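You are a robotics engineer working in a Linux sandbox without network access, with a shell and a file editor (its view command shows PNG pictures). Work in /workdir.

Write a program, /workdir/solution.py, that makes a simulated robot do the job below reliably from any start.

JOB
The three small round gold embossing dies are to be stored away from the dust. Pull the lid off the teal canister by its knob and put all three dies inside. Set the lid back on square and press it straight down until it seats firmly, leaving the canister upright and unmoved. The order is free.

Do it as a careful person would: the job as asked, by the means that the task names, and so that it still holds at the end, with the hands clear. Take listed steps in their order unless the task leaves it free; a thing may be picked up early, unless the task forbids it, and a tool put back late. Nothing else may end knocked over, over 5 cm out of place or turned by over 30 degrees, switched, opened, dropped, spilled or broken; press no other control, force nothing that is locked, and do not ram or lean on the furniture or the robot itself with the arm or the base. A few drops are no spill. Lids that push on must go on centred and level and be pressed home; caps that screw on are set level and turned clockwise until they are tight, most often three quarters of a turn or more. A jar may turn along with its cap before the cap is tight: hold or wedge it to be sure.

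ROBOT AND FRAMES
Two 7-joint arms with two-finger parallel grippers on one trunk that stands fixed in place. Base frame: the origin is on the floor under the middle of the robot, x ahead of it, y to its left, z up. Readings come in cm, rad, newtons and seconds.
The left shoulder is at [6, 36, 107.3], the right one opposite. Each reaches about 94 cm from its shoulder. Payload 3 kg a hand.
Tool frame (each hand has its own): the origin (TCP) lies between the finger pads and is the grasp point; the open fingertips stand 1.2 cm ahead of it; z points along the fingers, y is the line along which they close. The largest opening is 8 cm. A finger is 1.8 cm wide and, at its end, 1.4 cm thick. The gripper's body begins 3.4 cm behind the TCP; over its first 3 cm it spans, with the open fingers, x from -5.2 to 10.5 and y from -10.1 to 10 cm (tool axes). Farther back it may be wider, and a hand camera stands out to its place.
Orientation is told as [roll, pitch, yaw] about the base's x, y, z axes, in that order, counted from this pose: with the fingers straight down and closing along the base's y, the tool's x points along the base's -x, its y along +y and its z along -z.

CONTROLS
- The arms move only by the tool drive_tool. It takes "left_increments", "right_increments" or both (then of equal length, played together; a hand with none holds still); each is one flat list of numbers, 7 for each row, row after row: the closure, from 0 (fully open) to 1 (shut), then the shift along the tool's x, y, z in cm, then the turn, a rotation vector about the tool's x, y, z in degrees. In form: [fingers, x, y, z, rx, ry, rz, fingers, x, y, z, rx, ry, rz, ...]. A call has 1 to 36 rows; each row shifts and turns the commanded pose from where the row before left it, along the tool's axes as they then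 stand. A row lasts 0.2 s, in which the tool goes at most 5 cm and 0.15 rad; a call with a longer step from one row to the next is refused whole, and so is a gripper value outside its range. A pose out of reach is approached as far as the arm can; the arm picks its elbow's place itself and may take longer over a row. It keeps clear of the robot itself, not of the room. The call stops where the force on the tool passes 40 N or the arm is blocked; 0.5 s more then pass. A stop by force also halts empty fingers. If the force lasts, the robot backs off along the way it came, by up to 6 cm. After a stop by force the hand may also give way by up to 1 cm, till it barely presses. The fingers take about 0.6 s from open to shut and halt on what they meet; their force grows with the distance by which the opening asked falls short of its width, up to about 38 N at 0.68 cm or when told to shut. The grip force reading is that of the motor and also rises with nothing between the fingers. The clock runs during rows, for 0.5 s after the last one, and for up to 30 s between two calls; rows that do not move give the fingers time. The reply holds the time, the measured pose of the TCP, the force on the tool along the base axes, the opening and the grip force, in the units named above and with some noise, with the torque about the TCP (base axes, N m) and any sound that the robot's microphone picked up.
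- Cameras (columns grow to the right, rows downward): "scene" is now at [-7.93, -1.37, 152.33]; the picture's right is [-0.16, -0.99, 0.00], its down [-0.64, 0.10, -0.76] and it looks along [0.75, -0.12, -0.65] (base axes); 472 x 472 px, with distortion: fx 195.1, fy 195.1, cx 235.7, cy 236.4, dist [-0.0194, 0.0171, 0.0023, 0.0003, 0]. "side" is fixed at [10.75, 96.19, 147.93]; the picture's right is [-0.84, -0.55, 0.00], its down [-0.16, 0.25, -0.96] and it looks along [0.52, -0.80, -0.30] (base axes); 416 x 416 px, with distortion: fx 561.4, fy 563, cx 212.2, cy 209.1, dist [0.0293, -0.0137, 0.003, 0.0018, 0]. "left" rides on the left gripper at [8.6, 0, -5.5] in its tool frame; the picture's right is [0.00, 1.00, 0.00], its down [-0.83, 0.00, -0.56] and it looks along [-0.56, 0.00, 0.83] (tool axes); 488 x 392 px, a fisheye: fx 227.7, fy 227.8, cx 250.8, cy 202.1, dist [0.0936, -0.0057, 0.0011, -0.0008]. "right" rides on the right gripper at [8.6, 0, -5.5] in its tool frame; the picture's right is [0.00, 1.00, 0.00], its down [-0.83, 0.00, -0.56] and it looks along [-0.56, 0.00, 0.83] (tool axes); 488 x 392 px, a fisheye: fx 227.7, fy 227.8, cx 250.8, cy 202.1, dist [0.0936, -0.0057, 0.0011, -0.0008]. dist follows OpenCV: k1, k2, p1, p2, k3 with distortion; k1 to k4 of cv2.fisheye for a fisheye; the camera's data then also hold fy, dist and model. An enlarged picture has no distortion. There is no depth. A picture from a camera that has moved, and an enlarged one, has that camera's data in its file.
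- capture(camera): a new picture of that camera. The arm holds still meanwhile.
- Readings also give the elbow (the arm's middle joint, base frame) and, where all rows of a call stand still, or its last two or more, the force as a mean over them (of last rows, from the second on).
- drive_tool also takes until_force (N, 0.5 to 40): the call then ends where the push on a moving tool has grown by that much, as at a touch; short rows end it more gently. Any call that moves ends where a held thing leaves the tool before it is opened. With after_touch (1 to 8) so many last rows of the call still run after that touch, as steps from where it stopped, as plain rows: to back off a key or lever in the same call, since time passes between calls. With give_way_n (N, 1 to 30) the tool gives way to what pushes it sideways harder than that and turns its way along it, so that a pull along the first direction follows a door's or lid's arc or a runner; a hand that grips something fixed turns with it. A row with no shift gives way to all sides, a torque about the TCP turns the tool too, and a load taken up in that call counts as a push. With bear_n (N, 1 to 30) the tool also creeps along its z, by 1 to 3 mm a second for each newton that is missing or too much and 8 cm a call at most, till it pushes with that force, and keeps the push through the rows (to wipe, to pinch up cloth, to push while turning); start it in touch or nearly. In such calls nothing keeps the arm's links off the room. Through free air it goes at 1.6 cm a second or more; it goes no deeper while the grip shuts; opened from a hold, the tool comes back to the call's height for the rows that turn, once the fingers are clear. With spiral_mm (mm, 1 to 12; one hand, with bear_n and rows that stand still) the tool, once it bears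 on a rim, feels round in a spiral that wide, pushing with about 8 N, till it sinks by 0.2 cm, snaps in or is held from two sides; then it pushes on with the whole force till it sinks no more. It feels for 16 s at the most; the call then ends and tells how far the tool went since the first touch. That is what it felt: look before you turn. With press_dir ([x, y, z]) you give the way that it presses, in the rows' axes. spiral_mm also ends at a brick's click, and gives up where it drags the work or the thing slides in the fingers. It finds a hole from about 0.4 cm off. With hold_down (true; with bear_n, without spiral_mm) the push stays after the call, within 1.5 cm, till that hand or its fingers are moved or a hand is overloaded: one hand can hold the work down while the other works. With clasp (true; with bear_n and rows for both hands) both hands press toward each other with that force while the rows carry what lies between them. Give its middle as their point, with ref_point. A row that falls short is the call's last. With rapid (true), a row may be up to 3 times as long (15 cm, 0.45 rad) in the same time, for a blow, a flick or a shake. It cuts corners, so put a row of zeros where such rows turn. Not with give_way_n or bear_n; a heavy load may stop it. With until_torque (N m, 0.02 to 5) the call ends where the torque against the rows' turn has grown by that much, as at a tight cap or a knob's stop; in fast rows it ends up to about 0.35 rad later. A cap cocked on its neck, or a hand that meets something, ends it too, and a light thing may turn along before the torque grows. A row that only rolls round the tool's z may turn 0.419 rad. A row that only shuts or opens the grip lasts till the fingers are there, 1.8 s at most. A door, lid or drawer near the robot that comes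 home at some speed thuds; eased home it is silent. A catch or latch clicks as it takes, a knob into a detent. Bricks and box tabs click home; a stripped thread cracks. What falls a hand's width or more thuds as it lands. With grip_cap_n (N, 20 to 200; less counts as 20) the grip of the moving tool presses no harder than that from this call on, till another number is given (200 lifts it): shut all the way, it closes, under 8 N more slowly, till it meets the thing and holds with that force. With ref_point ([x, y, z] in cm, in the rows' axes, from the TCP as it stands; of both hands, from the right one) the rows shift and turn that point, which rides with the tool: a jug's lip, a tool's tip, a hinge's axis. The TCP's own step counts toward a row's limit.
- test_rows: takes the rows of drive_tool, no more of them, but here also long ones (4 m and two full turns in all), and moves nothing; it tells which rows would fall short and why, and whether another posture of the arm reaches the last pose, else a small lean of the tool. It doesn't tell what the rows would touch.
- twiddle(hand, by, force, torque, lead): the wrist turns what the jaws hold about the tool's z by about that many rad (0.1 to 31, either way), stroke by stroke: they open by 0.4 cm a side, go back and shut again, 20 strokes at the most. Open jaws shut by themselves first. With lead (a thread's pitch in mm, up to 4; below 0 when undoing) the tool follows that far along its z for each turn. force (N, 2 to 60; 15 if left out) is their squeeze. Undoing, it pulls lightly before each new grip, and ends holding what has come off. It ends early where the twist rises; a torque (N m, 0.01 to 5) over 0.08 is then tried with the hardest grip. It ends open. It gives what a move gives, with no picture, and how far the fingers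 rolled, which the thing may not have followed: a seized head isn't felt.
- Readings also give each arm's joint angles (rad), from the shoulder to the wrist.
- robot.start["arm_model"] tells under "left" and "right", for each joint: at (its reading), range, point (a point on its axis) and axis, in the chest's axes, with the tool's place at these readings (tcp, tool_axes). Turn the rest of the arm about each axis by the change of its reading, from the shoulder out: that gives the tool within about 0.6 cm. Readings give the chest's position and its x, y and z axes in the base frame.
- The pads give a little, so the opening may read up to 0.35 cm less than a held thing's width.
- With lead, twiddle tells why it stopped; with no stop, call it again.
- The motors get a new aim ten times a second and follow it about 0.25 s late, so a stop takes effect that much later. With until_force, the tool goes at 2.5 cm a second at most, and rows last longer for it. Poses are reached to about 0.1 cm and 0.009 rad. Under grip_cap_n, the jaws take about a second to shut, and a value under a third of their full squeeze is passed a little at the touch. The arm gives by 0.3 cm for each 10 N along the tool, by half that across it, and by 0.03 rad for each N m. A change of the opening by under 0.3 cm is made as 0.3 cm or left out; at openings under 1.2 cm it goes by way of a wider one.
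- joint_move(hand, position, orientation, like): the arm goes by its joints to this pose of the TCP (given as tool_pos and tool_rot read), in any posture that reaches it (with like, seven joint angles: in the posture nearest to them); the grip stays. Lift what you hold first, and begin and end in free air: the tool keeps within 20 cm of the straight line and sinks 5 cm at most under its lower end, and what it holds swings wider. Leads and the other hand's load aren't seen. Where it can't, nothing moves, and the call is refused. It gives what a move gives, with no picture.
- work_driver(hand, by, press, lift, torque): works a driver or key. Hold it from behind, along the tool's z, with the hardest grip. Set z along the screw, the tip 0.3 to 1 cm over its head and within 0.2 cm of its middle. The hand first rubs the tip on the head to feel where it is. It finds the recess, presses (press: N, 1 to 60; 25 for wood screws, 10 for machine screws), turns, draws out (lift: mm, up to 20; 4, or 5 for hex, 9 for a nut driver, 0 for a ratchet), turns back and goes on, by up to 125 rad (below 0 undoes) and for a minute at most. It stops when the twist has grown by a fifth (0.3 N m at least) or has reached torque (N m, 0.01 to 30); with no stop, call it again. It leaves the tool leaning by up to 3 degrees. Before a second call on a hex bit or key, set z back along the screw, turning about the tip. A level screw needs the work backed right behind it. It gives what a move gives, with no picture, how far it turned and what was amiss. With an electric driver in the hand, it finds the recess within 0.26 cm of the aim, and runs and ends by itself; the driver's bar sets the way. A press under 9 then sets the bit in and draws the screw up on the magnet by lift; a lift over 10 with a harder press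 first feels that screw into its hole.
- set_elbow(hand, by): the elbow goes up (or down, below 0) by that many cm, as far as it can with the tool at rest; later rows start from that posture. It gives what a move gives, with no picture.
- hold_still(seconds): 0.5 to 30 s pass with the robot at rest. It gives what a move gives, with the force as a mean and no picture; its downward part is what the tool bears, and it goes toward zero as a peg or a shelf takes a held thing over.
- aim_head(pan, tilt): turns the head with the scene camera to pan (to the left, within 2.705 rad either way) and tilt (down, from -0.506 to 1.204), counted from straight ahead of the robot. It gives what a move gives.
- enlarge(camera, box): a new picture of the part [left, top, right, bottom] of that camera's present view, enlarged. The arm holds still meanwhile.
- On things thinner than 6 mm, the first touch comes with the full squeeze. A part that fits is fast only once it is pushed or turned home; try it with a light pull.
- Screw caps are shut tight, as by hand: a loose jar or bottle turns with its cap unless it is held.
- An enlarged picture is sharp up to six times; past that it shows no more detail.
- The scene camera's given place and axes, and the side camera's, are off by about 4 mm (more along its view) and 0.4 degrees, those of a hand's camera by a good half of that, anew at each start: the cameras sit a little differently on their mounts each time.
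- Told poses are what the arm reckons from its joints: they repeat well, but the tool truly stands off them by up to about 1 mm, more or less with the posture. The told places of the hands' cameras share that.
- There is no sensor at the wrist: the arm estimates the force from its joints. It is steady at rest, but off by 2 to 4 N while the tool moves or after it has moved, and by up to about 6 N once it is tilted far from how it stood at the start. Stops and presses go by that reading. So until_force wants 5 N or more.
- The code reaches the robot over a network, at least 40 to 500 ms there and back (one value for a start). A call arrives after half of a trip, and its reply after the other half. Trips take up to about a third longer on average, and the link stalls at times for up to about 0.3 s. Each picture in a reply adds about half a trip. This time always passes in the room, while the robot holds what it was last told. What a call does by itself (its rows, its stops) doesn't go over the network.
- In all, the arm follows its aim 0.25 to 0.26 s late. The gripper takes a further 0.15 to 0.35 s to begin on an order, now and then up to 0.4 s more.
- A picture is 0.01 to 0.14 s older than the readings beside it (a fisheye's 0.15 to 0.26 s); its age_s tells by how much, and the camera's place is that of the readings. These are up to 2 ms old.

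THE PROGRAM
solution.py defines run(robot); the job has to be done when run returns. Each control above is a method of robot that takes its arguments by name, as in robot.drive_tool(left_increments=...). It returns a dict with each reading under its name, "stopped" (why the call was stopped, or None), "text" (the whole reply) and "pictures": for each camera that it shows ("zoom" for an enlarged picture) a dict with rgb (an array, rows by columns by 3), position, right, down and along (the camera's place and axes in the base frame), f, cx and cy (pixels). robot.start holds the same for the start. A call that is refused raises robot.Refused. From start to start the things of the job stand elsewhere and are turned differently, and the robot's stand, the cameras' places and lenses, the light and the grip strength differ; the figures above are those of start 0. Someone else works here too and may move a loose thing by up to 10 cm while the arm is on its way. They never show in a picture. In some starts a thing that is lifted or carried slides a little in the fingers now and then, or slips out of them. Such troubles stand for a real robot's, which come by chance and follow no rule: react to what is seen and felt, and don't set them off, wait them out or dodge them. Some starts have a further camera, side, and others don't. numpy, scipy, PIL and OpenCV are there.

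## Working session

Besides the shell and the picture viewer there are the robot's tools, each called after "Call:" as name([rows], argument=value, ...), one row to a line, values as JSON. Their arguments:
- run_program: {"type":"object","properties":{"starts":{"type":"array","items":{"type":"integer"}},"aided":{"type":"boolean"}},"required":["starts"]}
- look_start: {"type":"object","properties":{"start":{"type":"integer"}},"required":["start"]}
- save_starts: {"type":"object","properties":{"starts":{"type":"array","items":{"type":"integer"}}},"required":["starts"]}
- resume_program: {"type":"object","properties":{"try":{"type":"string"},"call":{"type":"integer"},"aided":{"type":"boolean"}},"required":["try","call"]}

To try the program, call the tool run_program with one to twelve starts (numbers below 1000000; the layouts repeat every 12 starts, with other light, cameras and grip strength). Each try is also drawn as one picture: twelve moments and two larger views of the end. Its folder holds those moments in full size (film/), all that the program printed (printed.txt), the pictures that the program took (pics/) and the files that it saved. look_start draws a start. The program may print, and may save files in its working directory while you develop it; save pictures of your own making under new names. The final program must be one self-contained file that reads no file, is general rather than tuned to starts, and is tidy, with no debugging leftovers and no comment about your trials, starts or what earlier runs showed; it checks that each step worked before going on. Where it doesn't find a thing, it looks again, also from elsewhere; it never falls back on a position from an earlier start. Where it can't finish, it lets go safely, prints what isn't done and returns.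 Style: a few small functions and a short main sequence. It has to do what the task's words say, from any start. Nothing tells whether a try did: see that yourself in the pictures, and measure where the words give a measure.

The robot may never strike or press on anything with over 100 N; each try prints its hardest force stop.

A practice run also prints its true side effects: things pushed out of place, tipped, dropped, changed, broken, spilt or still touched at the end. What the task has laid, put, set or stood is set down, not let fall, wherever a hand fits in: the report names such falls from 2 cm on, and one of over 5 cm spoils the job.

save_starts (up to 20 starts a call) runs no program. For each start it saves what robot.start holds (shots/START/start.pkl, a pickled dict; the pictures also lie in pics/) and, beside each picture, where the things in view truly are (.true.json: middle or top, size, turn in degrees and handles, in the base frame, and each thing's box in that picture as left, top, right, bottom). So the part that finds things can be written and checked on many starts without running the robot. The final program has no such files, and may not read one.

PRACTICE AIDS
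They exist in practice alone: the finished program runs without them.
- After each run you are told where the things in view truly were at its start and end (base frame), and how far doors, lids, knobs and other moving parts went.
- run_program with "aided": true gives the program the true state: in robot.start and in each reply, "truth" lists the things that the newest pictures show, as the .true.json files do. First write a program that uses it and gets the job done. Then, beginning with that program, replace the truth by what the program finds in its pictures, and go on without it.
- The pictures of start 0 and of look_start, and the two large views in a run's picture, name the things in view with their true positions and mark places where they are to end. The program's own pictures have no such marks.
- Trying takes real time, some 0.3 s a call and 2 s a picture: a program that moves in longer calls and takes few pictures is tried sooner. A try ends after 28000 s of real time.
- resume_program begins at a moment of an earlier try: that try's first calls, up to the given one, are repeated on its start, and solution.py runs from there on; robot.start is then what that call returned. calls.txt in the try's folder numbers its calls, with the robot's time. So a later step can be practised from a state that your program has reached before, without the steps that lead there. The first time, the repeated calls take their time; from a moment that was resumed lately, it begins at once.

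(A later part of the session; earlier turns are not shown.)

```bash
cd /workdir; cat > show_truth.py <<'E'
import pickle,json,sys,glob
for s in sys.argv[1:]:
    d=pickle.load(open(f'shots/{s}/start.pkl','rb'))
    print('==',s,d['left_tool_pos'],d['right_tool_pos'],d['chest position'],d['head pan, tilt'],[c for c in ('scene','side','left','right') if c in d], list(d.keys())[-6:] if s=='0' else '')
    seen=[]
    for f in glob.glob(f'shots/{s}/pics/*.true.json'):
        for t in json.load(open(f))['things']:
            t.pop('box',None)
            if t not in seen: seen.append(t)
    for t in sorted(seen,key=lambda t:t['name']): print('   ',t)
E
python3 show_truth.py $(seq 0 19)
```

```text
== 0 [52.21, 24.34, 132.89] [54.98, -23.27, 132.27] [-0.01, 0.0, 107.28] [-0.161, 0.702] [] ['right_elbow', 'chest position', 'chest axes', 'head pan, tilt', 'pictures', 'arm_model']
    {'name': 'blank tag', 'centre': [68.0, -27.0, 90.4], 'size': [5.0, 9.0, 0.2], 'yaw': -92.0, 'tilt': 0, 'foot_top_z': [90.2, 90.5]}
    {'name': 'blank tag', 'centre': [68.0, -27.0, 90.1], 'size': [5.0, 9.0, 0.2], 'yaw': -87.0, 'tilt': 0, 'foot_top_z': [90.0, 90.2]}
    {'name': 'canister', 'centre': [82.2, -1.8, 97.3], 'size': [10.6, 10.6, 13.5], 'yaw': -90.0, 'tilt': 7, 'foot_top_z': [90.0, 104.6]}
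    {'name': 'embossing die', 'centre': [87.5, 20.9, 91.3], 'size': [4.0, 4.0, 2.6], 'yaw': -124.0, 'tilt': 0, 'foot_top_z': [90.0, 92.6]}
    {'name': 'embossing die', 'centre': [68.6, -6.1, 91.3], 'size': [4.0, 4.0, 2.6], 'yaw': 124.0, 'tilt': 0, 'foot_top_z': [90.0, 92.6]}
    {'name': 'embossing die', 'centre': [74.9, 16.5, 91.3], 'size': [4.0, 4.0, 2.6], 'yaw': 125.0, 'tilt': 0, 'foot_top_z': [90.0, 92.6]}
    {'name': 'lid', 'centre': [81.3, -1.8, 104.8], 'size': [11.2, 11.2, 4.4], 'yaw': -90.0, 'tilt': 7, 'foot_top_z': [101.9, 107.6], 'handles': [[81.1, -1.8, 106.5]]}
== 1 [55.44, 19.51, 126.72] [43.95, -20.56, 132.26] [0.01, 0.01, 107.3] [0.115, 0.63] [] 
    {'name': 'canister', 'centre': [72.2, -6.8, 97.3], 'size': [10.6, 10.6, 13.5], 'yaw': -90.0, 'tilt': 7, 'foot_top_z': [90.0, 104.6]}
    {'name': 'embossing die', 'centre': [66.6, 9.0, 91.3], 'size': [4.0, 4.0, 2.6], 'yaw': 174.0, 'tilt': 0, 'foot_top_z': [90.0, 92.6]}
    {'name': 'embossing die', 'centre': [58.1, -17.6, 91.3], 'size': [4.0, 4.0, 2.6], 'yaw': -106.0, 'tilt': 0, 'foot_top_z': [90.0, 92.6]}
    {'name': 'embossing die', 'centre': [55.1, 3.4, 91.3], 'size': [4.0, 4.0, 2.6], 'yaw': -151.0, 'tilt': 0, 'foot_top_z': [90.0, 92.6]}
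    {'name': 'gift card board', 'centre': [66.0, 28.0, 91.0], 'size': [10.5, 14.8, 0.3], 'yaw': -95.0, 'tilt': 0, 'foot_top_z': [90.9, 91.2]}
    {'name': 'gift card board', 'centre': [66.0, 28.0, 90.7], 'size': [10.5, 14.8, 0.3], 'yaw': -90.0, 'tilt': 0, 'foot_top_z': [90.6, 90.9]}
    {'name': 'gift card board', 'centre': [66.0, 27.7, 90.4], 'size': [10.5, 14.8, 0.3], 'yaw': -87.0, 'tilt': 0, 'foot_top_z': [90.3, 90.6]}
    {'name': 'gift card board', 'centre': [66.0, 27.8, 90.1], 'size': [10.5, 14.8, 0.3], 'yaw': -86.0, 'tilt': 0, 'foot_top_z': [90.0, 90.3]}
    {'name': 'hot embosser lever', 'centre': [88.4, -7.2, 119.3], 'handles': [[86.8, -7.2, 125.3]], 'moves': 'turns', 'axis': [0.0, -1.0, 0.0], 'pivot': [91.5, -7.2, 107.9], 'now': -0.0, 'shut_open': [0.0, 90.0]}
    {'name': 'lid', 'centre': [71.3, -6.8, 104.8], 'size': [11.2, 11.2, 4.4], 'yaw': -90.0, 'tilt': 7, 'foot_top_z': [101.9, 107.6], 'handles': [[71.1, -6.8, 106.5]]}
== 2 [52.0, 11.12, 130.93] [52.99, -24.86, 126.35] [0.01, -0.01, 107.31] [-0.009, 0.503] [] 
    {'name': 'blank tag', 'centre': [58.0, -37.0, 90.4], 'size': [5.0, 9.0, 0.2], 'yaw': -92.0, 'tilt': 0, 'foot_top_z': [90.2, 90.5]}
    {'name': 'blank tag', 'centre': [58.0, -37.0, 90.1], 'size': [5.0, 9.0, 0.2], 'yaw': -87.0, 'tilt': 0, 'foot_top_z': [90.0, 90.2]}
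    {'name': 'blank tag', 'centre': [58.0, -43.8, 90.4], 'size': [5.0, 9.0, 0.2], 'yaw': -91.0, 'tilt': 0, 'foot_top_z': [90.2, 90.5]}
    {'name': 'blank tag', 'centre': [58.0, -43.8, 90.1], 'size': [5.0, 9.0, 0.2], 'yaw': -92.0, 'tilt': 0, 'foot_top_z': [90.0, 90.2]}
    {'name': 'blank tag', 'centre': [58.0, -50.6, 90.4], 'size': [5.0, 9.0, 0.2], 'yaw': -89.0, 'tilt': 0, 'foot_top_z': [90.2, 90.5]}
    {'name': 'canister', 'centre': [72.2, -11.8, 97.3], 'size': [10.6, 10.6, 13.5], 'yaw': -90.0, 'tilt': 7, 'foot_top_z': [90.0, 104.6]}
    {'name': 'embossing die', 'centre': [74.0, 2.4, 91.3], 'size': [4.0, 4.0, 2.6], 'yaw': -179.0, 'tilt': 0, 'foot_top_z': [90.0, 92.6]}
    {'name': 'embossing die', 'centre': [60.6, -19.3, 91.3], 'size': [4.0, 4.0, 2.6], 'yaw': -66.0, 'tilt': 0, 'foot_top_z': [90.0, 92.6]}
    {'name': 'embossing die', 'centre': [57.2, -1.2, 91.3], 'size': [4.0, 4.0, 2.6], 'yaw': 160.0, 'tilt': 0, 'foot_top_z': [90.0, 92.6]}
    {'name': 'gift card board', 'centre': [66.0, 23.0, 91.0], 'size': [10.5, 14.8, 0.3], 'yaw': -95.0, 'tilt': 0, 'foot_top_z': [90.9, 91.2]}
    {'name': 'gift card board', 'centre': [66.0, 23.0, 90.7], 'size': [10.5, 14.8, 0.3], 'yaw': -90.0, 'tilt': 0, 'foot_top_z': [90.6, 90.9]}
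    {'name': 'gift card board', 'centre': [66.0, 22.7, 90.4], 'size': [10.5, 14.8, 0.3], 'yaw': -87.0, 'tilt': 0, 'foot_top_z': [90.3, 90.6]}
    {'name': 'gift card board', 'centre': [66.0, 22.8, 90.1], 'size': [10.5, 14.8, 0.3], 'yaw': -86.0, 'tilt': 0, 'foot_top_z': [90.0, 90.3]}
    {'name': 'hot embosser lever', 'centre': [88.4, -12.2, 119.3], 'handles': [[86.8, -12.2, 125.3]], 'moves': 'turns', 'axis': [0.0, -1.0, 0.0], 'pivot': [91.5, -12.2, 107.9], 'now': -0.0, 'shut_open': [0.0, 90.0]}
    {'name': 'hot embosser switch', 'centre': [82.7, -28.0, 93.2], 'handles': [[82.2, -28.0, 93.0]], 'moves': 'turns', 'axis': [0.0, 1.0, 0.0], 'pivot': [84.0, -28.0, 93.8], 'now': -0.0, 'shut_open': [0.0, 48.0]}
    {'name': 'lid', 'centre': [71.3, -11.8, 104.8], 'size': [11.2, 11.2, 4.4], 'yaw': -90.0, 'tilt': 7, 'foot_top_z': [101.9, 107.6], 'handles': [[71.1, -11.8, 106.5]]}
== 3 [49.11, 28.22, 134.09] [52.68, -21.93, 134.27] [-0.0, -0.02, 107.31] [0.059, 0.691] [] 
    {'name': 'canister', 'centre': [77.2, 3.2, 97.3], 'size': [10.6, 10.6, 13.5], 'yaw': -90.0, 'tilt': 7, 'foot_top_z': [90.0, 104.6]}
    {'name': 'embossing die', 'centre': [73.1, 17.7, 91.3], 'size': [4.0, 4.0, 2.6], 'yaw': -161.0, 'tilt': 0, 'foot_top_z': [90.0, 92.6]}
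    {'name': 'embossing die', 'centre': [62.3, -15.5, 91.3], 'size': [4.0, 4.0, 2.6], 'yaw': 126.0, 'tilt': 0, 'foot_top_z': [90.0, 92.6]}
    {'name': 'embossing die', 'centre': [61.9, 10.3, 91.3], 'size': [4.0, 4.0, 2.6], 'yaw': 177.0, 'tilt': 0, 'foot_top_z': [90.0, 92.6]}
== 4 [50.0, 15.12, 130.52] [51.31, -24.12, 135.9] [0.0, -0.01, 107.29] [-0.182, 0.668] [] 
    {'name': 'canister', 'centre': [77.2, -11.8, 97.3], 'size': [10.6, 10.6, 13.5], 'yaw': -90.0, 'tilt': 7, 'foot_top_z': [90.0, 104.6]}
    {'name': 'embossing die', 'centre': [73.9, 8.8, 91.3], 'size': [4.0, 4.0, 2.6], 'yaw': 2.0, 'tilt': 0, 'foot_top_z': [90.0, 92.6]}
    {'name': 'embossing die', 'centre': [60.6, -20.7, 91.3], 'size': [4.0, 4.0, 2.6], 'yaw': 23.0, 'tilt': 0, 'foot_top_z': [90.0, 92.6]}
    {'name': 'embossing die', 'centre': [64.9, -7.5, 91.3], 'size': [4.0, 4.0, 2.6], 'yaw': 84.0, 'tilt': 0, 'foot_top_z': [90.0, 92.6]}
    {'name': 'lid', 'centre': [76.3, -11.8, 104.8], 'size': [11.2, 11.2, 4.4], 'yaw': -90.0, 'tilt': 7, 'foot_top_z': [101.9, 107.6], 'handles': [[76.1, -11.8, 106.5]]}
== 5 [47.27, 11.05, 126.09] [48.29, -20.77, 130.42] [0.01, -0.01, 107.3] [0.047, 0.532] [] 
    {'name': 'canister', 'centre': [77.2, -11.8, 97.3], 'size': [10.6, 10.6, 13.5], 'yaw': -90.0, 'tilt': 7, 'foot_top_z': [90.0, 104.6]}
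    {'name': 'embossing die', 'centre': [71.0, 11.7, 91.3], 'size': [4.0, 4.0, 2.6], 'yaw': 4.0, 'tilt': 0, 'foot_top_z': [90.0, 92.6]}
    {'name': 'embossing die', 'centre': [61.9, -13.5, 91.3], 'size': [4.0, 4.0, 2.6], 'yaw': 112.0, 'tilt': 0, 'foot_top_z': [90.0, 92.6]}
    {'name': 'embossing die', 'centre': [61.3, 3.4, 91.3], 'size': [4.0, 4.0, 2.6], 'yaw': 175.0, 'tilt': 0, 'foot_top_z': [90.0, 92.6]}
    {'name': 'gift card board', 'centre': [71.0, 23.0, 91.0], 'size': [10.5, 14.8, 0.3], 'yaw': -95.0, 'tilt': 0, 'foot_top_z': [90.9, 91.2]}
    {'name': 'gift card board', 'centre': [71.0, 23.0, 90.7], 'size': [10.5, 14.8, 0.3], 'yaw': -90.0, 'tilt': 0, 'foot_top_z': [90.6, 90.9]}
    {'name': 'gift card board', 'centre': [71.0, 22.7, 90.4], 'size': [10.5, 14.8, 0.3], 'yaw': -87.0, 'tilt': 0, 'foot_top_z': [90.3, 90.6]}
    {'name': 'gift card board', 'centre': [71.0, 22.8, 90.1], 'size': [10.5, 14.8, 0.3], 'yaw': -86.0, 'tilt': 0, 'foot_top_z': [90.0, 90.3]}
    {'name': 'lid', 'centre': [76.3, -11.8, 104.8], 'size': [11.2, 11.2, 4.4], 'yaw': -90.0, 'tilt': 7, 'foot_top_z': [101.9, 107.6], 'handles': [[76.1, -11.8, 106.5]]}
== 6 [51.78, 19.8, 128.67] [46.39, -14.34, 135.6] [-0.01, 0.0, 107.3] [-0.047, 0.66] [] 
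    {'name': 'canister', 'centre': [82.2, -1.8, 97.3], 'size': [10.6, 10.6, 13.5], 'yaw': -90.0, 'tilt': 7, 'foot_top_z': [90.0, 104.6]}
    {'name': 'embossing die', 'centre': [75.2, 22.5, 91.3], 'size': [4.0, 4.0, 2.6], 'yaw': -170.0, 'tilt': 0, 'foot_top_z': [90.0, 92.6]}
    {'name': 'embossing die', 'centre': [64.9, -8.9, 91.3], 'size': [4.0, 4.0, 2.6], 'yaw': -135.0, 'tilt': 0, 'foot_top_z': [90.0, 92.6]}
    {'name': 'embossing die', 'centre': [73.2, 13.2, 91.3], 'size': [4.0, 4.0, 2.6], 'yaw': -1.0, 'tilt': 0, 'foot_top_z': [90.0, 92.6]}
    {'name': 'lid', 'centre': [81.3, -1.8, 104.8], 'size': [11.2, 11.2, 4.4], 'yaw': -90.0, 'tilt': 7, 'foot_top_z': [101.9, 107.6], 'handles': [[81.1, -1.8, 106.5]]}
== 7 [59.26, 34.82, 131.98] [44.62, -19.01, 132.89] [-0.03, 0.01, 107.28] [0.03, 0.572] [] 
    {'name': 'blank tag', 'centre': [58.0, -22.0, 90.4], 'size': [5.0, 9.0, 0.2], 'yaw': -92.0, 'tilt': 0, 'foot_top_z': [90.2, 90.5]}
    {'name': 'blank tag', 'centre': [58.0, -22.0, 90.1], 'size': [5.0, 9.0, 0.2], 'yaw': -87.0, 'tilt': 0, 'foot_top_z': [90.0, 90.2]}
    {'name': 'canister', 'centre': [72.2, 3.2, 97.3], 'size': [10.6, 10.6, 13.5], 'yaw': -90.0, 'tilt': 7, 'foot_top_z': [90.0, 104.6]}
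    {'name': 'embossing die', 'centre': [67.8, 16.0, 91.3], 'size': [4.0, 4.0, 2.6], 'yaw': -12.0, 'tilt': 0, 'foot_top_z': [90.0, 92.6]}
    {'name': 'embossing die', 'centre': [61.5, -16.2, 91.3], 'size': [4.0, 4.0, 2.6], 'yaw': -111.0, 'tilt': 0, 'foot_top_z': [90.0, 92.6]}
    {'name': 'embossing die', 'centre': [57.9, 5.7, 91.3], 'size': [4.0, 4.0, 2.6], 'yaw': 70.0, 'tilt': 0, 'foot_top_z': [90.0, 92.6]}
    {'name': 'gift card board', 'centre': [66.0, 38.0, 91.0], 'size': [10.5, 14.8, 0.3], 'yaw': -95.0, 'tilt': 0, 'foot_top_z': [90.9, 91.2]}
    {'name': 'gift card board', 'centre': [66.0, 38.0, 90.7], 'size': [10.5, 14.8, 0.3], 'yaw': -90.0, 'tilt': 0, 'foot_top_z': [90.6, 90.9]}
    {'name': 'gift card board', 'centre': [66.0, 37.7, 90.4], 'size': [10.5, 14.8, 0.3], 'yaw': -87.0, 'tilt': 0, 'foot_top_z': [90.3, 90.6]}
    {'name': 'gift card board', 'centre': [66.0, 37.8, 90.1], 'size': [10.5, 14.8, 0.3], 'yaw': -86.0, 'tilt': 0, 'foot_top_z': [90.0, 90.3]}
    {'name': 'lid', 'centre': [71.3, 3.2, 104.8], 'size': [11.2, 11.2, 4.4], 'yaw': -90.0, 'tilt': 7, 'foot_top_z': [101.9, 107.6], 'handles': [[71.1, 3.2, 106.5]]}
== 8 [52.05, 6.01, 126.42] [52.13, -37.9, 130.1] [0.0, 0.0, 107.29] [-0.351, 0.529] [] 
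    {'name': 'blank tag', 'centre': [63.0, -42.0, 90.4], 'size': [5.0, 9.0, 0.2], 'yaw': -92.0, 'tilt': 0, 'foot_top_z': [90.2, 90.5]}
    {'name': 'blank tag', 'centre': [63.0, -42.0, 90.1], 'size': [5.0, 9.0, 0.2], 'yaw': -87.0, 'tilt': 0, 'foot_top_z': [90.0, 90.2]}
    {'name': 'blank tag', 'centre': [63.0, -48.8, 90.4], 'size': [5.0, 9.0, 0.2], 'yaw': -91.0, 'tilt': 0, 'foot_top_z': [90.2, 90.5]}
    {'name': 'blank tag', 'centre': [63.0, -48.8, 90.1], 'size': [5.0, 9.0, 0.2], 'yaw': -92.0, 'tilt': 0, 'foot_top_z': [90.0, 90.2]}
    {'name': 'blank tag', 'centre': [63.0, -55.6, 90.4], 'size': [5.0, 9.0, 0.2], 'yaw': -89.0, 'tilt': 0, 'foot_top_z': [90.2, 90.5]}
    {'name': 'canister', 'centre': [77.2, -16.8, 97.3], 'size': [10.6, 10.6, 13.5], 'yaw': -90.0, 'tilt': 7, 'foot_top_z': [90.0, 104.6]}
    {'name': 'embossing die', 'centre': [69.4, -3.8, 91.3], 'size': [4.0, 4.0, 2.6], 'yaw': -173.0, 'tilt': 0, 'foot_top_z': [90.0, 92.6]}
    {'name': 'embossing die', 'centre': [57.6, -23.7, 91.3], 'size': [4.0, 4.0, 2.6], 'yaw': 94.0, 'tilt': 0, 'foot_top_z': [90.0, 92.6]}
    {'name': 'embossing die', 'centre': [61.9, -11.3, 91.3], 'size': [4.0, 4.0, 2.6], 'yaw': -63.0, 'tilt': 0, 'foot_top_z': [90.0, 92.6]}
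    {'name': 'gift card board', 'centre': [71.0, 18.0, 91.0], 'size': [10.5, 14.8, 0.3], 'yaw': -95.0, 'tilt': 0, 'foot_top_z': [90.9, 91.2]}
    {'name': 'gift card board', 'centre': [71.0, 17.9, 90.7], 'size': [10.5, 14.8, 0.3], 'yaw': -90.0, 'tilt': 0, 'foot_top_z': [90.6, 90.9]}
    {'name': 'gift card board', 'centre': [71.0, 17.7, 90.4], 'size': [10.5, 14.8, 0.3], 'yaw': -87.0, 'tilt': 0, 'foot_top_z': [90.3, 90.6]}
    {'name': 'gift card board', 'centre': [71.0, 17.8, 90.1], 'size': [10.5, 14.8, 0.3], 'yaw': -86.0, 'tilt': 0, 'foot_top_z': [90.0, 90.3]}
    {'name': 'lid', 'centre': [76.3, -16.8, 104.8], 'size': [11.2, 11.2, 4.4], 'yaw': -90.0, 'tilt': 7, 'foot_top_z': [101.9, 107.6], 'handles': [[76.1, -16.8, 106.5]]}
== 9 [54.93, 27.94, 129.4] [57.18, -24.79, 132.19] [-0.0, 0.0, 107.3] [0.047, 0.616] [] 
    {'name': 'blank tag', 'centre': [68.0, -27.0, 90.4], 'size': [5.0, 9.0, 0.2], 'yaw': -92.0, 'tilt': 0, 'foot_top_z': [90.2, 90.5]}
    {'name': 'blank tag', 'centre': [68.0, -27.0, 90.1], 'size': [5.0, 9.0, 0.2], 'yaw': -87.0, 'tilt': 0, 'foot_top_z': [90.0, 90.2]}
    {'name': 'blank tag', 'centre': [68.0, -33.8, 90.4], 'size': [5.0, 9.0, 0.2], 'yaw': -91.0, 'tilt': 0, 'foot_top_z': [90.2, 90.5]}
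    {'name': 'blank tag', 'centre': [68.0, -33.8, 90.1], 'size': [5.0, 9.0, 0.2], 'yaw': -92.0, 'tilt': 0, 'foot_top_z': [90.0, 90.2]}
    {'name': 'canister', 'centre': [82.2, -1.8, 97.3], 'size': [10.6, 10.6, 13.5], 'yaw': -90.0, 'tilt': 7, 'foot_top_z': [90.0, 104.6]}
    {'name': 'embossing die', 'centre': [77.4, 21.5, 91.3], 'size': [4.0, 4.0, 2.6], 'yaw': -105.0, 'tilt': 0, 'foot_top_z': [90.0, 92.6]}
    {'name': 'embossing die', 'centre': [70.9, -8.9, 91.3], 'size': [4.0, 4.0, 2.6], 'yaw': -99.0, 'tilt': 0, 'foot_top_z': [90.0, 92.6]}
    {'name': 'embossing die', 'centre': [65.7, 12.9, 91.3], 'size': [4.0, 4.0, 2.6], 'yaw': -110.0, 'tilt': 0, 'foot_top_z': [90.0, 92.6]}
    {'name': 'gift card board', 'centre': [76.0, 33.0, 91.0], 'size': [10.5, 14.8, 0.3], 'yaw': -95.0, 'tilt': 0, 'foot_top_z': [90.9, 91.2]}
    {'name': 'gift card board', 'centre': [76.0, 32.9, 90.7], 'size': [10.5, 14.8, 0.3], 'yaw': -90.0, 'tilt': 0, 'foot_top_z': [90.6, 90.9]}
    {'name': 'gift card board', 'centre': [76.0, 32.7, 90.4], 'size': [10.5, 14.8, 0.3], 'yaw': -87.0, 'tilt': 0, 'foot_top_z': [90.3, 90.6]}
    {'name': 'gift card board', 'centre': [76.0, 32.8, 90.1], 'size': [10.5, 14.8, 0.3], 'yaw': -86.0, 'tilt': 0, 'foot_top_z': [90.0, 90.3]}
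    {'name': 'lid', 'centre': [81.3, -1.8, 104.8], 'size': [11.2, 11.2, 4.4], 'yaw': -90.0, 'tilt': 7, 'foot_top_z': [101.9, 107.6], 'handles': [[81.1, -1.8, 106.5]]}
== 10 [55.04, 32.35, 127.36] [46.06, -15.31, 129.02] [-0.01, -0.0, 107.29] [-0.086, 0.658] [] 
    {'name': 'blank tag', 'centre': [58.0, -22.0, 90.4], 'size': [5.0, 9.0, 0.2], 'yaw': -92.0, 'tilt': 0, 'foot_top_z': [90.2, 90.5]}
    {'name': 'blank tag', 'centre': [58.0, -22.0, 90.1], 'size': [5.0, 9.0, 0.2], 'yaw': -87.0, 'tilt': 0, 'foot_top_z': [90.0, 90.2]}
    {'name': 'blank tag', 'centre': [58.0, -28.8, 90.4], 'size': [5.0, 9.0, 0.2], 'yaw': -91.0, 'tilt': 0, 'foot_top_z': [90.2, 90.5]}
    {'name': 'blank tag', 'centre': [58.0, -28.8, 90.1], 'size': [5.0, 9.0, 0.2], 'yaw': -92.0, 'tilt': 0, 'foot_top_z': [90.0, 90.2]}
    {'name': 'canister', 'centre': [72.2, 3.2, 97.3], 'size': [10.6, 10.6, 13.5], 'yaw': -90.0, 'tilt': 7, 'foot_top_z': [90.0, 104.6]}
    {'name': 'embossing die', 'centre': [67.0, 16.7, 91.3], 'size': [4.0, 4.0, 2.6], 'yaw': 147.0, 'tilt': 0, 'foot_top_z': [90.0, 92.6]}
    {'name': 'embossing die', 'centre': [53.9, -12.5, 91.3], 'size': [4.0, 4.0, 2.6], 'yaw': -40.0, 'tilt': 0, 'foot_top_z': [90.0, 92.6]}
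    {'name': 'embossing die', 'centre': [61.1, 7.9, 91.3], 'size': [4.0, 4.0, 2.6], 'yaw': 15.0, 'tilt': 0, 'foot_top_z': [90.0, 92.6]}
    {'name': 'gift card board', 'centre': [66.0, 38.0, 91.0], 'size': [10.5, 14.8, 0.3], 'yaw': -95.0, 'tilt': 0, 'foot_top_z': [90.9, 91.2]}
    {'name': 'gift card board', 'centre': [66.0, 38.0, 90.7], 'size': [10.5, 14.8, 0.3], 'yaw': -90.0, 'tilt': 0, 'foot_top_z': [90.6, 90.9]}
    {'name': 'gift card board', 'centre': [66.0, 37.7, 90.4], 'size': [10.5, 14.8, 0.3], 'yaw': -87.0, 'tilt': 0, 'foot_top_z': [90.3, 90.6]}
    {'name': 'gift card board', 'centre': [66.0, 37.8, 90.1], 'size': [10.5, 14.8, 0.3], 'yaw': -86.0, 'tilt': 0, 'foot_top_z': [90.0, 90.3]}
    {'name': 'lid', 'centre': [71.3, 3.2, 104.8], 'size': [11.2, 11.2, 4.4], 'yaw': -90.0, 'tilt': 7, 'foot_top_z': [101.9, 107.6], 'handles': [[71.1, 3.2, 106.5]]}
== 11 [54.74, 23.56, 129.86] [52.85, -27.93, 127.05] [0.01, -0.01, 107.32] [0.103, 0.456] [] 
    {'name': 'blank tag', 'centre': [68.0, -32.0, 90.4], 'size': [5.0, 9.0, 0.2], 'yaw': -92.0, 'tilt': 0, 'foot_top_z': [90.2, 90.5]}
    {'name': 'blank tag', 'centre': [68.0, -32.0, 90.1], 'size': [5.0, 9.0, 0.2], 'yaw': -87.0, 'tilt': 0, 'foot_top_z': [90.0, 90.2]}
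    {'name': 'blank tag', 'centre': [68.0, -38.8, 90.4], 'size': [5.0, 9.0, 0.2], 'yaw': -91.0, 'tilt': 0, 'foot_top_z': [90.2, 90.5]}
    {'name': 'blank tag', 'centre': [68.0, -38.8, 90.1], 'size': [5.0, 9.0, 0.2], 'yaw': -92.0, 'tilt': 0, 'foot_top_z': [90.0, 90.2]}
    {'name': 'blank tag', 'centre': [68.0, -45.6, 90.4], 'size': [5.0, 9.0, 0.2], 'yaw': -89.0, 'tilt': 0, 'foot_top_z': [90.2, 90.5]}
    {'name': 'blank tag', 'centre': [68.0, -45.6, 90.1], 'size': [5.0, 9.0, 0.2], 'yaw': -93.0, 'tilt': 0, 'foot_top_z': [90.0, 90.2]}
    {'name': 'canister', 'centre': [82.2, -6.8, 97.3], 'size': [10.6, 10.6, 13.5], 'yaw': -90.0, 'tilt': 7, 'foot_top_z': [90.0, 104.6]}
    {'name': 'embossing die', 'centre': [75.5, 18.1, 91.3], 'size': [4.0, 4.0, 2.6], 'yaw': -69.0, 'tilt': 0, 'foot_top_z': [90.0, 92.6]}
    {'name': 'embossing die', 'centre': [70.1, -12.8, 91.3], 'size': [4.0, 4.0, 2.6], 'yaw': 95.0, 'tilt': 0, 'foot_top_z': [90.0, 92.6]}
    {'name': 'embossing die', 'centre': [62.2, 8.5, 91.3], 'size': [4.0, 4.0, 2.6], 'yaw': 171.0, 'tilt': 0, 'foot_top_z': [90.0, 92.6]}
    {'name': 'gift card board', 'centre': [76.0, 28.0, 91.0], 'size': [10.5, 14.8, 0.3], 'yaw': -95.0, 'tilt': 0, 'foot_top_z': [90.9, 91.2]}
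    {'name': 'gift card board', 'centre': [76.0, 28.0, 90.7], 'size': [10.5, 14.8, 0.3], 'yaw': -90.0, 'tilt': 0, 'foot_top_z': [90.6, 90.9]}
    {'name': 'gift card board', 'centre': [76.0, 27.7, 90.4], 'size': [10.5, 14.8, 0.3], 'yaw': -87.0, 'tilt': 0, 'foot_top_z': [90.3, 90.6]}
    {'name': 'lid', 'centre': [81.3, -6.8, 104.8], 'size': [11.2, 11.2, 4.4], 'yaw': -90.0, 'tilt': 7, 'foot_top_z': [101.9, 107.6], 'handles': [[81.1, -6.8, 106.5]]}
== 12 [52.22, 21.21, 136.42] [46.26, -14.59, 128.52] [0.01, -0.01, 107.31] [-0.054, 0.677] [] 
    {'name': 'canister', 'centre': [82.2, -1.8, 97.3], 'size': [10.6, 10.6, 13.5], 'yaw': -90.0, 'tilt': 7, 'foot_top_z': [90.0, 104.6]}
    {'name': 'embossing die', 'centre': [87.5, 20.9, 91.3], 'size': [4.0, 4.0, 2.6], 'yaw': -124.0, 'tilt': 0, 'foot_top_z': [90.0, 92.6]}
    {'name': 'embossing die', 'centre': [68.6, -6.1, 91.3], 'size': [4.0, 4.0, 2.6], 'yaw': 124.0, 'tilt': 0, 'foot_top_z': [90.0, 92.6]}
    {'name': 'embossing die', 'centre': [74.9, 16.5, 91.3], 'size': [4.0, 4.0, 2.6], 'yaw': 125.0, 'tilt': 0, 'foot_top_z': [90.0, 92.6]}
    {'name': 'lid', 'centre': [81.3, -1.8, 104.8], 'size': [11.2, 11.2, 4.4], 'yaw': -90.0, 'tilt': 7, 'foot_top_z': [101.9, 107.6], 'handles': [[81.1, -1.8, 106.5]]}
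== 13 [54.16, 22.41, 131.42] [49.75, -19.43, 134.33] [0.0, -0.01, 107.29] [-0.08, 0.634] [] 
    {'name': 'canister', 'centre': [72.2, -6.8, 97.3], 'size': [10.6, 10.6, 13.5], 'yaw': -90.0, 'tilt': 7, 'foot_top_z': [90.0, 104.6]}
    {'name': 'embossing die', 'centre': [66.6, 9.0, 91.3], 'size': [4.0, 4.0, 2.6], 'yaw': 174.0, 'tilt': 0, 'foot_top_z': [90.0, 92.6]}
    {'name': 'embossing die', 'centre': [58.1, -17.6, 91.3], 'size': [4.0, 4.0, 2.6], 'yaw': -106.0, 'tilt': 0, 'foot_top_z': [90.0, 92.6]}
    {'name': 'embossing die', 'centre': [55.1, 3.4, 91.3], 'size': [4.0, 4.0, 2.6], 'yaw': -151.0, 'tilt': 0, 'foot_top_z': [90.0, 92.6]}
    {'name': 'gift card board', 'centre': [66.0, 28.0, 91.0], 'size': [10.5, 14.8, 0.3], 'yaw': -95.0, 'tilt': 0, 'foot_top_z': [90.9, 91.2]}
    {'name': 'gift card board', 'centre': [66.0, 28.0, 90.7], 'size': [10.5, 14.8, 0.3], 'yaw': -90.0, 'tilt': 0, 'foot_top_z': [90.6, 90.9]}
    {'name': 'gift card board', 'centre': [66.0, 27.7, 90.4], 'size': [10.5, 14.8, 0.3], 'yaw': -87.0, 'tilt': 0, 'foot_top_z': [90.3, 90.6]}
    {'name': 'gift card board', 'centre': [66.0, 27.8, 90.1], 'size': [10.5, 14.8, 0.3], 'yaw': -86.0, 'tilt': 0, 'foot_top_z': [90.0, 90.3]}
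    {'name': 'hot embosser lever', 'centre': [88.4, -7.2, 119.3], 'handles': [[86.8, -7.2, 125.3]], 'moves': 'turns', 'axis': [0.0, -1.0, 0.0], 'pivot': [91.5, -7.2, 107.9], 'now': -0.0, 'shut_open': [0.0, 90.0]}
    {'name': 'lid', 'centre': [71.3, -6.8, 104.8], 'size': [11.2, 11.2, 4.4], 'yaw': -90.0, 'tilt': 7, 'foot_top_z': [101.9, 107.6], 'handles': [[71.1, -6.8, 106.5]]}
== 14 [54.85, 16.98, 131.93] [54.42, -26.47, 135.48] [0.02, 0.0, 107.3] [0.049, 0.796] [] 
    {'name': 'canister', 'centre': [72.2, -11.8, 97.3], 'size': [10.6, 10.6, 13.5], 'yaw': -90.0, 'tilt': 7, 'foot_top_z': [90.0, 104.6]}
    {'name': 'embossing die', 'centre': [74.0, 2.4, 91.3], 'size': [4.0, 4.0, 2.6], 'yaw': -179.0, 'tilt': 0, 'foot_top_z': [90.0, 92.6]}
    {'name': 'embossing die', 'centre': [60.6, -19.3, 91.3], 'size': [4.0, 4.0, 2.6], 'yaw': -66.0, 'tilt': 0, 'foot_top_z': [90.0, 92.6]}
    {'name': 'embossing die', 'centre': [57.2, -1.2, 91.3], 'size': [4.0, 4.0, 2.6], 'yaw': 160.0, 'tilt': 0, 'foot_top_z': [90.0, 92.6]}
    {'name': 'gift card board', 'centre': [66.0, 23.0, 91.0], 'size': [10.5, 14.8, 0.3], 'yaw': -95.0, 'tilt': 0, 'foot_top_z': [90.9, 91.2]}
    {'name': 'gift card board', 'centre': [66.0, 23.0, 90.7], 'size': [10.5, 14.8, 0.3], 'yaw': -90.0, 'tilt': 0, 'foot_top_z': [90.6, 90.9]}
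    {'name': 'gift card board', 'centre': [66.0, 22.7, 90.4], 'size': [10.5, 14.8, 0.3], 'yaw': -87.0, 'tilt': 0, 'foot_top_z': [90.3, 90.6]}
    {'name': 'gift card board', 'centre': [66.0, 22.8, 90.1], 'size': [10.5, 14.8, 0.3], 'yaw': -86.0, 'tilt': 0, 'foot_top_z': [90.0, 90.3]}
    {'name': 'hot embosser lever', 'centre': [88.4, -12.2, 119.3], 'handles': [[86.8, -12.2, 125.3]], 'moves': 'turns', 'axis': [0.0, -1.0, 0.0], 'pivot': [91.5, -12.2, 107.9], 'now': -0.0, 'shut_open': [0.0, 90.0]}
    {'name': 'lid', 'centre': [71.3, -11.8, 104.8], 'size': [11.2, 11.2, 4.4], 'yaw': -90.0, 'tilt': 7, 'foot_top_z': [101.9, 107.6], 'handles': [[71.1, -11.8, 106.5]]}
== 15 [57.69, 29.61, 126.73] [58.26, -17.57, 129.06] [0.0, 0.01, 107.29] [0.061, 0.644] [] 
    {'name': 'blank tag', 'centre': [63.0, -22.0, 90.4], 'size': [5.0, 9.0, 0.2], 'yaw': -92.0, 'tilt': 0, 'foot_top_z': [90.2, 90.5]}
    {'name': 'blank tag', 'centre': [63.0, -22.0, 90.1], 'size': [5.0, 9.0, 0.2], 'yaw': -87.0, 'tilt': 0, 'foot_top_z': [90.0, 90.2]}
    {'name': 'blank tag', 'centre': [63.0, -28.8, 90.4], 'size': [5.0, 9.0, 0.2], 'yaw': -91.0, 'tilt': 0, 'foot_top_z': [90.2, 90.5]}
    {'name': 'blank tag', 'centre': [63.0, -28.8, 90.1], 'size': [5.0, 9.0, 0.2], 'yaw': -92.0, 'tilt': 0, 'foot_top_z': [90.0, 90.2]}
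    {'name': 'blank tag', 'centre': [63.0, -35.6, 90.4], 'size': [5.0, 9.0, 0.2], 'yaw': -89.0, 'tilt': 0, 'foot_top_z': [90.2, 90.5]}
    {'name': 'blank tag', 'centre': [63.0, -35.6, 90.1], 'size': [5.0, 9.0, 0.2], 'yaw': -93.0, 'tilt': 0, 'foot_top_z': [90.0, 90.2]}
    {'name': 'canister', 'centre': [77.2, 3.2, 97.3], 'size': [10.6, 10.6, 13.5], 'yaw': -90.0, 'tilt': 7, 'foot_top_z': [90.0, 104.6]}
    {'name': 'embossing die', 'centre': [73.1, 17.7, 91.3], 'size': [4.0, 4.0, 2.6], 'yaw': -161.0, 'tilt': 0, 'foot_top_z': [90.0, 92.6]}
    {'name': 'embossing die', 'centre': [62.3, -15.5, 91.3], 'size': [4.0, 4.0, 2.6], 'yaw': 126.0, 'tilt': 0, 'foot_top_z': [90.0, 92.6]}
    {'name': 'embossing die', 'centre': [61.9, 10.3, 91.3], 'size': [4.0, 4.0, 2.6], 'yaw': 177.0, 'tilt': 0, 'foot_top_z': [90.0, 92.6]}
    {'name': 'gift card board', 'centre': [71.0, 38.0, 91.0], 'size': [10.5, 14.8, 0.3], 'yaw': -95.0, 'tilt': 0, 'foot_top_z': [90.9, 91.2]}
    {'name': 'gift card board', 'centre': [71.0, 37.9, 90.7], 'size': [10.5, 14.8, 0.3], 'yaw': -90.0, 'tilt': 0, 'foot_top_z': [90.6, 90.9]}
    {'name': 'gift card board', 'centre': [71.0, 37.7, 90.4], 'size': [10.5, 14.8, 0.3], 'yaw': -87.0, 'tilt': 0, 'foot_top_z': [90.3, 90.6]}
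    {'name': 'gift card board', 'centre': [71.0, 37.8, 90.1], 'size': [10.5, 14.8, 0.3], 'yaw': -86.0, 'tilt': 0, 'foot_top_z': [90.0, 90.3]}
    {'name': 'hot embosser lever', 'centre': [93.4, 2.8, 119.3], 'handles': [[91.8, 2.8, 125.3]], 'moves': 'turns', 'axis': [0.0, -1.0, 0.0], 'pivot': [96.5, 2.8, 107.9], 'now': -0.0, 'shut_open': [0.0, 90.0]}
    {'name': 'lid', 'centre': [76.3, 3.2, 104.8], 'size': [11.2, 11.2, 4.4], 'yaw': -90.0, 'tilt': 7, 'foot_top_z': [101.9, 107.6], 'handles': [[76.1, 3.2, 106.5]]}
== 16 [47.2, 11.14, 136.37] [45.99, -25.75, 133.77] [-0.01, -0.0, 107.3] [-0.098, 0.574] [] 
    {'name': 'canister', 'centre': [77.2, -11.8, 97.3], 'size': [10.6, 10.6, 13.5], 'yaw': -90.0, 'tilt': 7, 'foot_top_z': [90.0, 104.6]}
    {'name': 'embossing die', 'centre': [73.9, 8.8, 91.3], 'size': [4.0, 4.0, 2.6], 'yaw': 2.0, 'tilt': 0, 'foot_top_z': [90.0, 92.6]}
    {'name': 'embossing die', 'centre': [60.6, -20.7, 91.3], 'size': [4.0, 4.0, 2.6], 'yaw': 23.0, 'tilt': 0, 'foot_top_z': [90.0, 92.6]}
    {'name': 'embossing die', 'centre': [64.9, -7.5, 91.3], 'size': [4.0, 4.0, 2.6], 'yaw': 84.0, 'tilt': 0, 'foot_top_z': [90.0, 92.6]}
    {'name': 'lid', 'centre': [76.3, -11.8, 104.8], 'size': [11.2, 11.2, 4.4], 'yaw': -90.0, 'tilt': 7, 'foot_top_z': [101.9, 107.6], 'handles': [[76.1, -11.8, 106.5]]}
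== 17 [46.58, 13.69, 132.66] [50.77, -24.09, 127.12] [-0.0, 0.0, 107.29] [0.021, 0.614] [] 
    {'name': 'blank tag', 'centre': [63.0, -37.0, 90.4], 'size': [5.0, 9.0, 0.2], 'yaw': -92.0, 'tilt': 0, 'foot_top_z': [90.2, 90.5]}
    {'name': 'blank tag', 'centre': [63.0, -37.0, 90.1], 'size': [5.0, 9.0, 0.2], 'yaw': -87.0, 'tilt': 0, 'foot_top_z': [90.0, 90.2]}
    {'name': 'blank tag', 'centre': [63.0, -43.8, 90.4], 'size': [5.0, 9.0, 0.2], 'yaw': -91.0, 'tilt': 0, 'foot_top_z': [90.2, 90.5]}
    {'name': 'blank tag', 'centre': [63.0, -43.8, 90.1], 'size': [5.0, 9.0, 0.2], 'yaw': -92.0, 'tilt': 0, 'foot_top_z': [90.0, 90.2]}
    {'name': 'canister', 'centre': [77.2, -11.8, 97.3], 'size': [10.6, 10.6, 13.5], 'yaw': -90.0, 'tilt': 7, 'foot_top_z': [90.0, 104.6]}
    {'name': 'embossing die', 'centre': [71.0, 11.7, 91.3], 'size': [4.0, 4.0, 2.6], 'yaw': 4.0, 'tilt': 0, 'foot_top_z': [90.0, 92.6]}
    {'name': 'embossing die', 'centre': [61.9, -13.5, 91.3], 'size': [4.0, 4.0, 2.6], 'yaw': 112.0, 'tilt': 0, 'foot_top_z': [90.0, 92.6]}
    {'name': 'embossing die', 'centre': [61.3, 3.4, 91.3], 'size': [4.0, 4.0, 2.6], 'yaw': 175.0, 'tilt': 0, 'foot_top_z': [90.0, 92.6]}
    {'name': 'hot embosser lever', 'centre': [93.4, -12.2, 119.3], 'handles': [[91.8, -12.2, 125.3]], 'moves': 'turns', 'axis': [0.0, -1.0, 0.0], 'pivot': [96.5, -12.2, 107.9], 'now': -0.0, 'shut_open': [0.0, 90.0]}
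    {'name': 'lid', 'centre': [76.3, -11.8, 104.8], 'size': [11.2, 11.2, 4.4], 'yaw': -90.0, 'tilt': 7, 'foot_top_z': [101.9, 107.6], 'handles': [[76.1, -11.8, 106.5]]}
== 18 [43.29, 21.9, 136.44] [48.41, -17.22, 130.33] [-0.0, -0.02, 107.31] [0.166, 0.457] [] 
    {'name': 'canister', 'centre': [82.2, -1.8, 97.3], 'size': [10.6, 10.6, 13.5], 'yaw': -90.0, 'tilt': 7, 'foot_top_z': [90.0, 104.6]}
    {'name': 'embossing die', 'centre': [75.2, 22.5, 91.3], 'size': [4.0, 4.0, 2.6], 'yaw': -170.0, 'tilt': 0, 'foot_top_z': [90.0, 92.6]}
    {'name': 'embossing die', 'centre': [64.9, -8.9, 91.3], 'size': [4.0, 4.0, 2.6], 'yaw': -135.0, 'tilt': 0, 'foot_top_z': [90.0, 92.6]}
    {'name': 'embossing die', 'centre': [73.2, 13.2, 91.3], 'size': [4.0, 4.0, 2.6], 'yaw': -1.0, 'tilt': 0, 'foot_top_z': [90.0, 92.6]}
    {'name': 'lid', 'centre': [81.3, -1.8, 104.8], 'size': [11.2, 11.2, 4.4], 'yaw': -90.0, 'tilt': 7, 'foot_top_z': [101.9, 107.6], 'handles': [[81.1, -1.8, 106.5]]}
== 19 [43.62, 21.43, 131.44] [54.08, -17.77, 134.31] [0.0, -0.01, 107.31] [-0.072, 0.565] [] 
    {'name': 'blank tag', 'centre': [58.0, -22.0, 90.4], 'size': [5.0, 9.0, 0.2], 'yaw': -92.0, 'tilt': 0, 'foot_top_z': [90.2, 90.5]}
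    {'name': 'blank tag', 'centre': [58.0, -22.0, 90.1], 'size': [5.0, 9.0, 0.2], 'yaw': -87.0, 'tilt': 0, 'foot_top_z': [90.0, 90.2]}
    {'name': 'canister', 'centre': [72.2, 3.2, 97.3], 'size': [10.6, 10.6, 13.5], 'yaw': -90.0, 'tilt': 7, 'foot_top_z': [90.0, 104.6]}
    {'name': 'embossing die', 'centre': [67.8, 16.0, 91.3], 'size': [4.0, 4.0, 2.6], 'yaw': -12.0, 'tilt': 0, 'foot_top_z': [90.0, 92.6]}
    {'name': 'embossing die', 'centre': [61.5, -16.2, 91.3], 'size': [4.0, 4.0, 2.6], 'yaw': -111.0, 'tilt': 0, 'foot_top_z': [90.0, 92.6]}
    {'name': 'embossing die', 'centre': [57.9, 5.7, 91.3], 'size': [4.0, 4.0, 2.6], 'yaw': 70.0, 'tilt': 0, 'foot_top_z': [90.0, 92.6]}
    {'name': 'hot embosser lever', 'centre': [88.4, 2.8, 119.3], 'handles': [[86.8, 2.8, 125.3]], 'moves': 'turns', 'axis': [0.0, -1.0, 0.0], 'pivot': [91.5, 2.8, 107.9], 'now': -0.0, 'shut_open': [0.0, 90.0]}
    {'name': 'lid', 'centre': [71.3, 3.2, 104.8], 'size': [11.2, 11.2, 4.4], 'yaw': -90.0, 'tilt': 7, 'foot_top_z': [101.9, 107.6], 'handles': [[71.1, 3.2, 106.5]]}
```

```bash
cd /workdir; mkdir -p v; python3 -c "
import cv2,json,numpy as np
tiles=[]
for s in [0,1,2,3,5,7]:
    im=cv2.imread(f'shots/{s}/pics/000_side.png')
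    T=json.load(open(f'shots/{s}/pics/000_side.true.json'))['things']
    b=[t for t in T if t['name']=='canister'][0]['box']
    cx,cy=(b[0]+b[2])//2,(b[1]+b[3])//2
    im=cv2.copyMakeBorder(im,100,100,100,100,0)
    c=im[cy+100-80:cy+100+70,cx+100-90:cx+100+70]
    tiles.append(cv2.resize(c,None,fx=3,fy=3,interpolation=cv2.INTER_CUBIC))
cv2.imwrite('v/a.png',np.vstack([np.hstack(tiles[:3]),np.hstack(tiles[3:])]))
for cam in ['left','right','side','scene']:
    ims=[cv2.imread(f'shots/{s}/pics/000_{cam}.png') for s in range(12)]
    h=max(i.shape[0] for i in ims); w=max(i.shape[1] for i in ims)
    ims=[cv2.copyMakeBorder(i,0,h-i.shape[0],0,w-i.shape[1],0) for i in ims]
    cv2.imwrite(f'v/all_{cam}.png',np.vstack([np.hstack(ims[i*4:i*4+4]) for i in range(3)]))
"; for s in 0 1 2 3 4 5; do cat shots/$s/pics/000_left.json; echo; done
```

```text
{"position": [43.71, 24.33, 138.29], "right": [0.0018, 1.0, -0.0003], "down": [0.8264, -0.0014, 0.5631], "along": [0.5631, -0.0013, -0.8264], "f": 227.7, "cx": 250.8, "cy": 202.1, "fy": 227.8, "dist": [0.0936, -0.0057, 0.0011, -0.0008], "model": "fisheye", "age_s": 0.229}
{"position": [46.85, 19.59, 132.14], "right": [0.0012, 1.0, 0.0011], "down": [0.8263, -0.0016, 0.5632], "along": [0.5632, 0.0002, -0.8263], "f": 227.7, "cx": 250.8, "cy": 202.1, "fy": 227.8, "dist": [0.0936, -0.0057, 0.0011, -0.0008], "model": "fisheye", "age_s": 0.22}
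{"position": [43.46, 11.07, 136.37], "right": [-0.0007, 1.0, 0.0001], "down": [0.8264, 0.0005, 0.5631], "along": [0.5631, 0.0005, -0.8264], "f": 227.7, "cx": 250.8, "cy": 202.1, "fy": 227.8, "dist": [0.0936, -0.0057, 0.0011, -0.0008], "model": "fisheye", "age_s": 0.183}
{"position": [40.4, 28.2, 139.48], "right": [-0.0017, 1.0, -0.0013], "down": [0.8272, 0.0021, 0.5619], "along": [0.5619, -0.0002, -0.8272], "f": 227.7, "cx": 250.8, "cy": 202.1, "fy": 227.8, "dist": [0.0936, -0.0057, 0.0011, -0.0008], "model": "fisheye", "age_s": 0.185}
{"position": [41.46, 15.17, 135.93], "right": [0.0014, 1.0, 0.0007], "down": [0.8266, -0.0016, 0.5628], "along": [0.5628, -0.0002, -0.8266], "f": 227.7, "cx": 250.8, "cy": 202.1, "fy": 227.8, "dist": [0.0936, -0.0057, 0.0011, -0.0008], "model": "fisheye", "age_s": 0.165}
{"position": [38.78, 11.04, 131.51], "right": [0.0013, 1.0, -0.0014], "down": [0.8264, -0.0002, 0.5631], "along": [0.5631, -0.0019, -0.8264], "f": 227.7, "cx": 250.8, "cy": 202.1, "fy": 227.8, "dist": [0.0936, -0.0057, 0.0011, -0.0008], "model": "fisheye", "age_s": 0.225}
```

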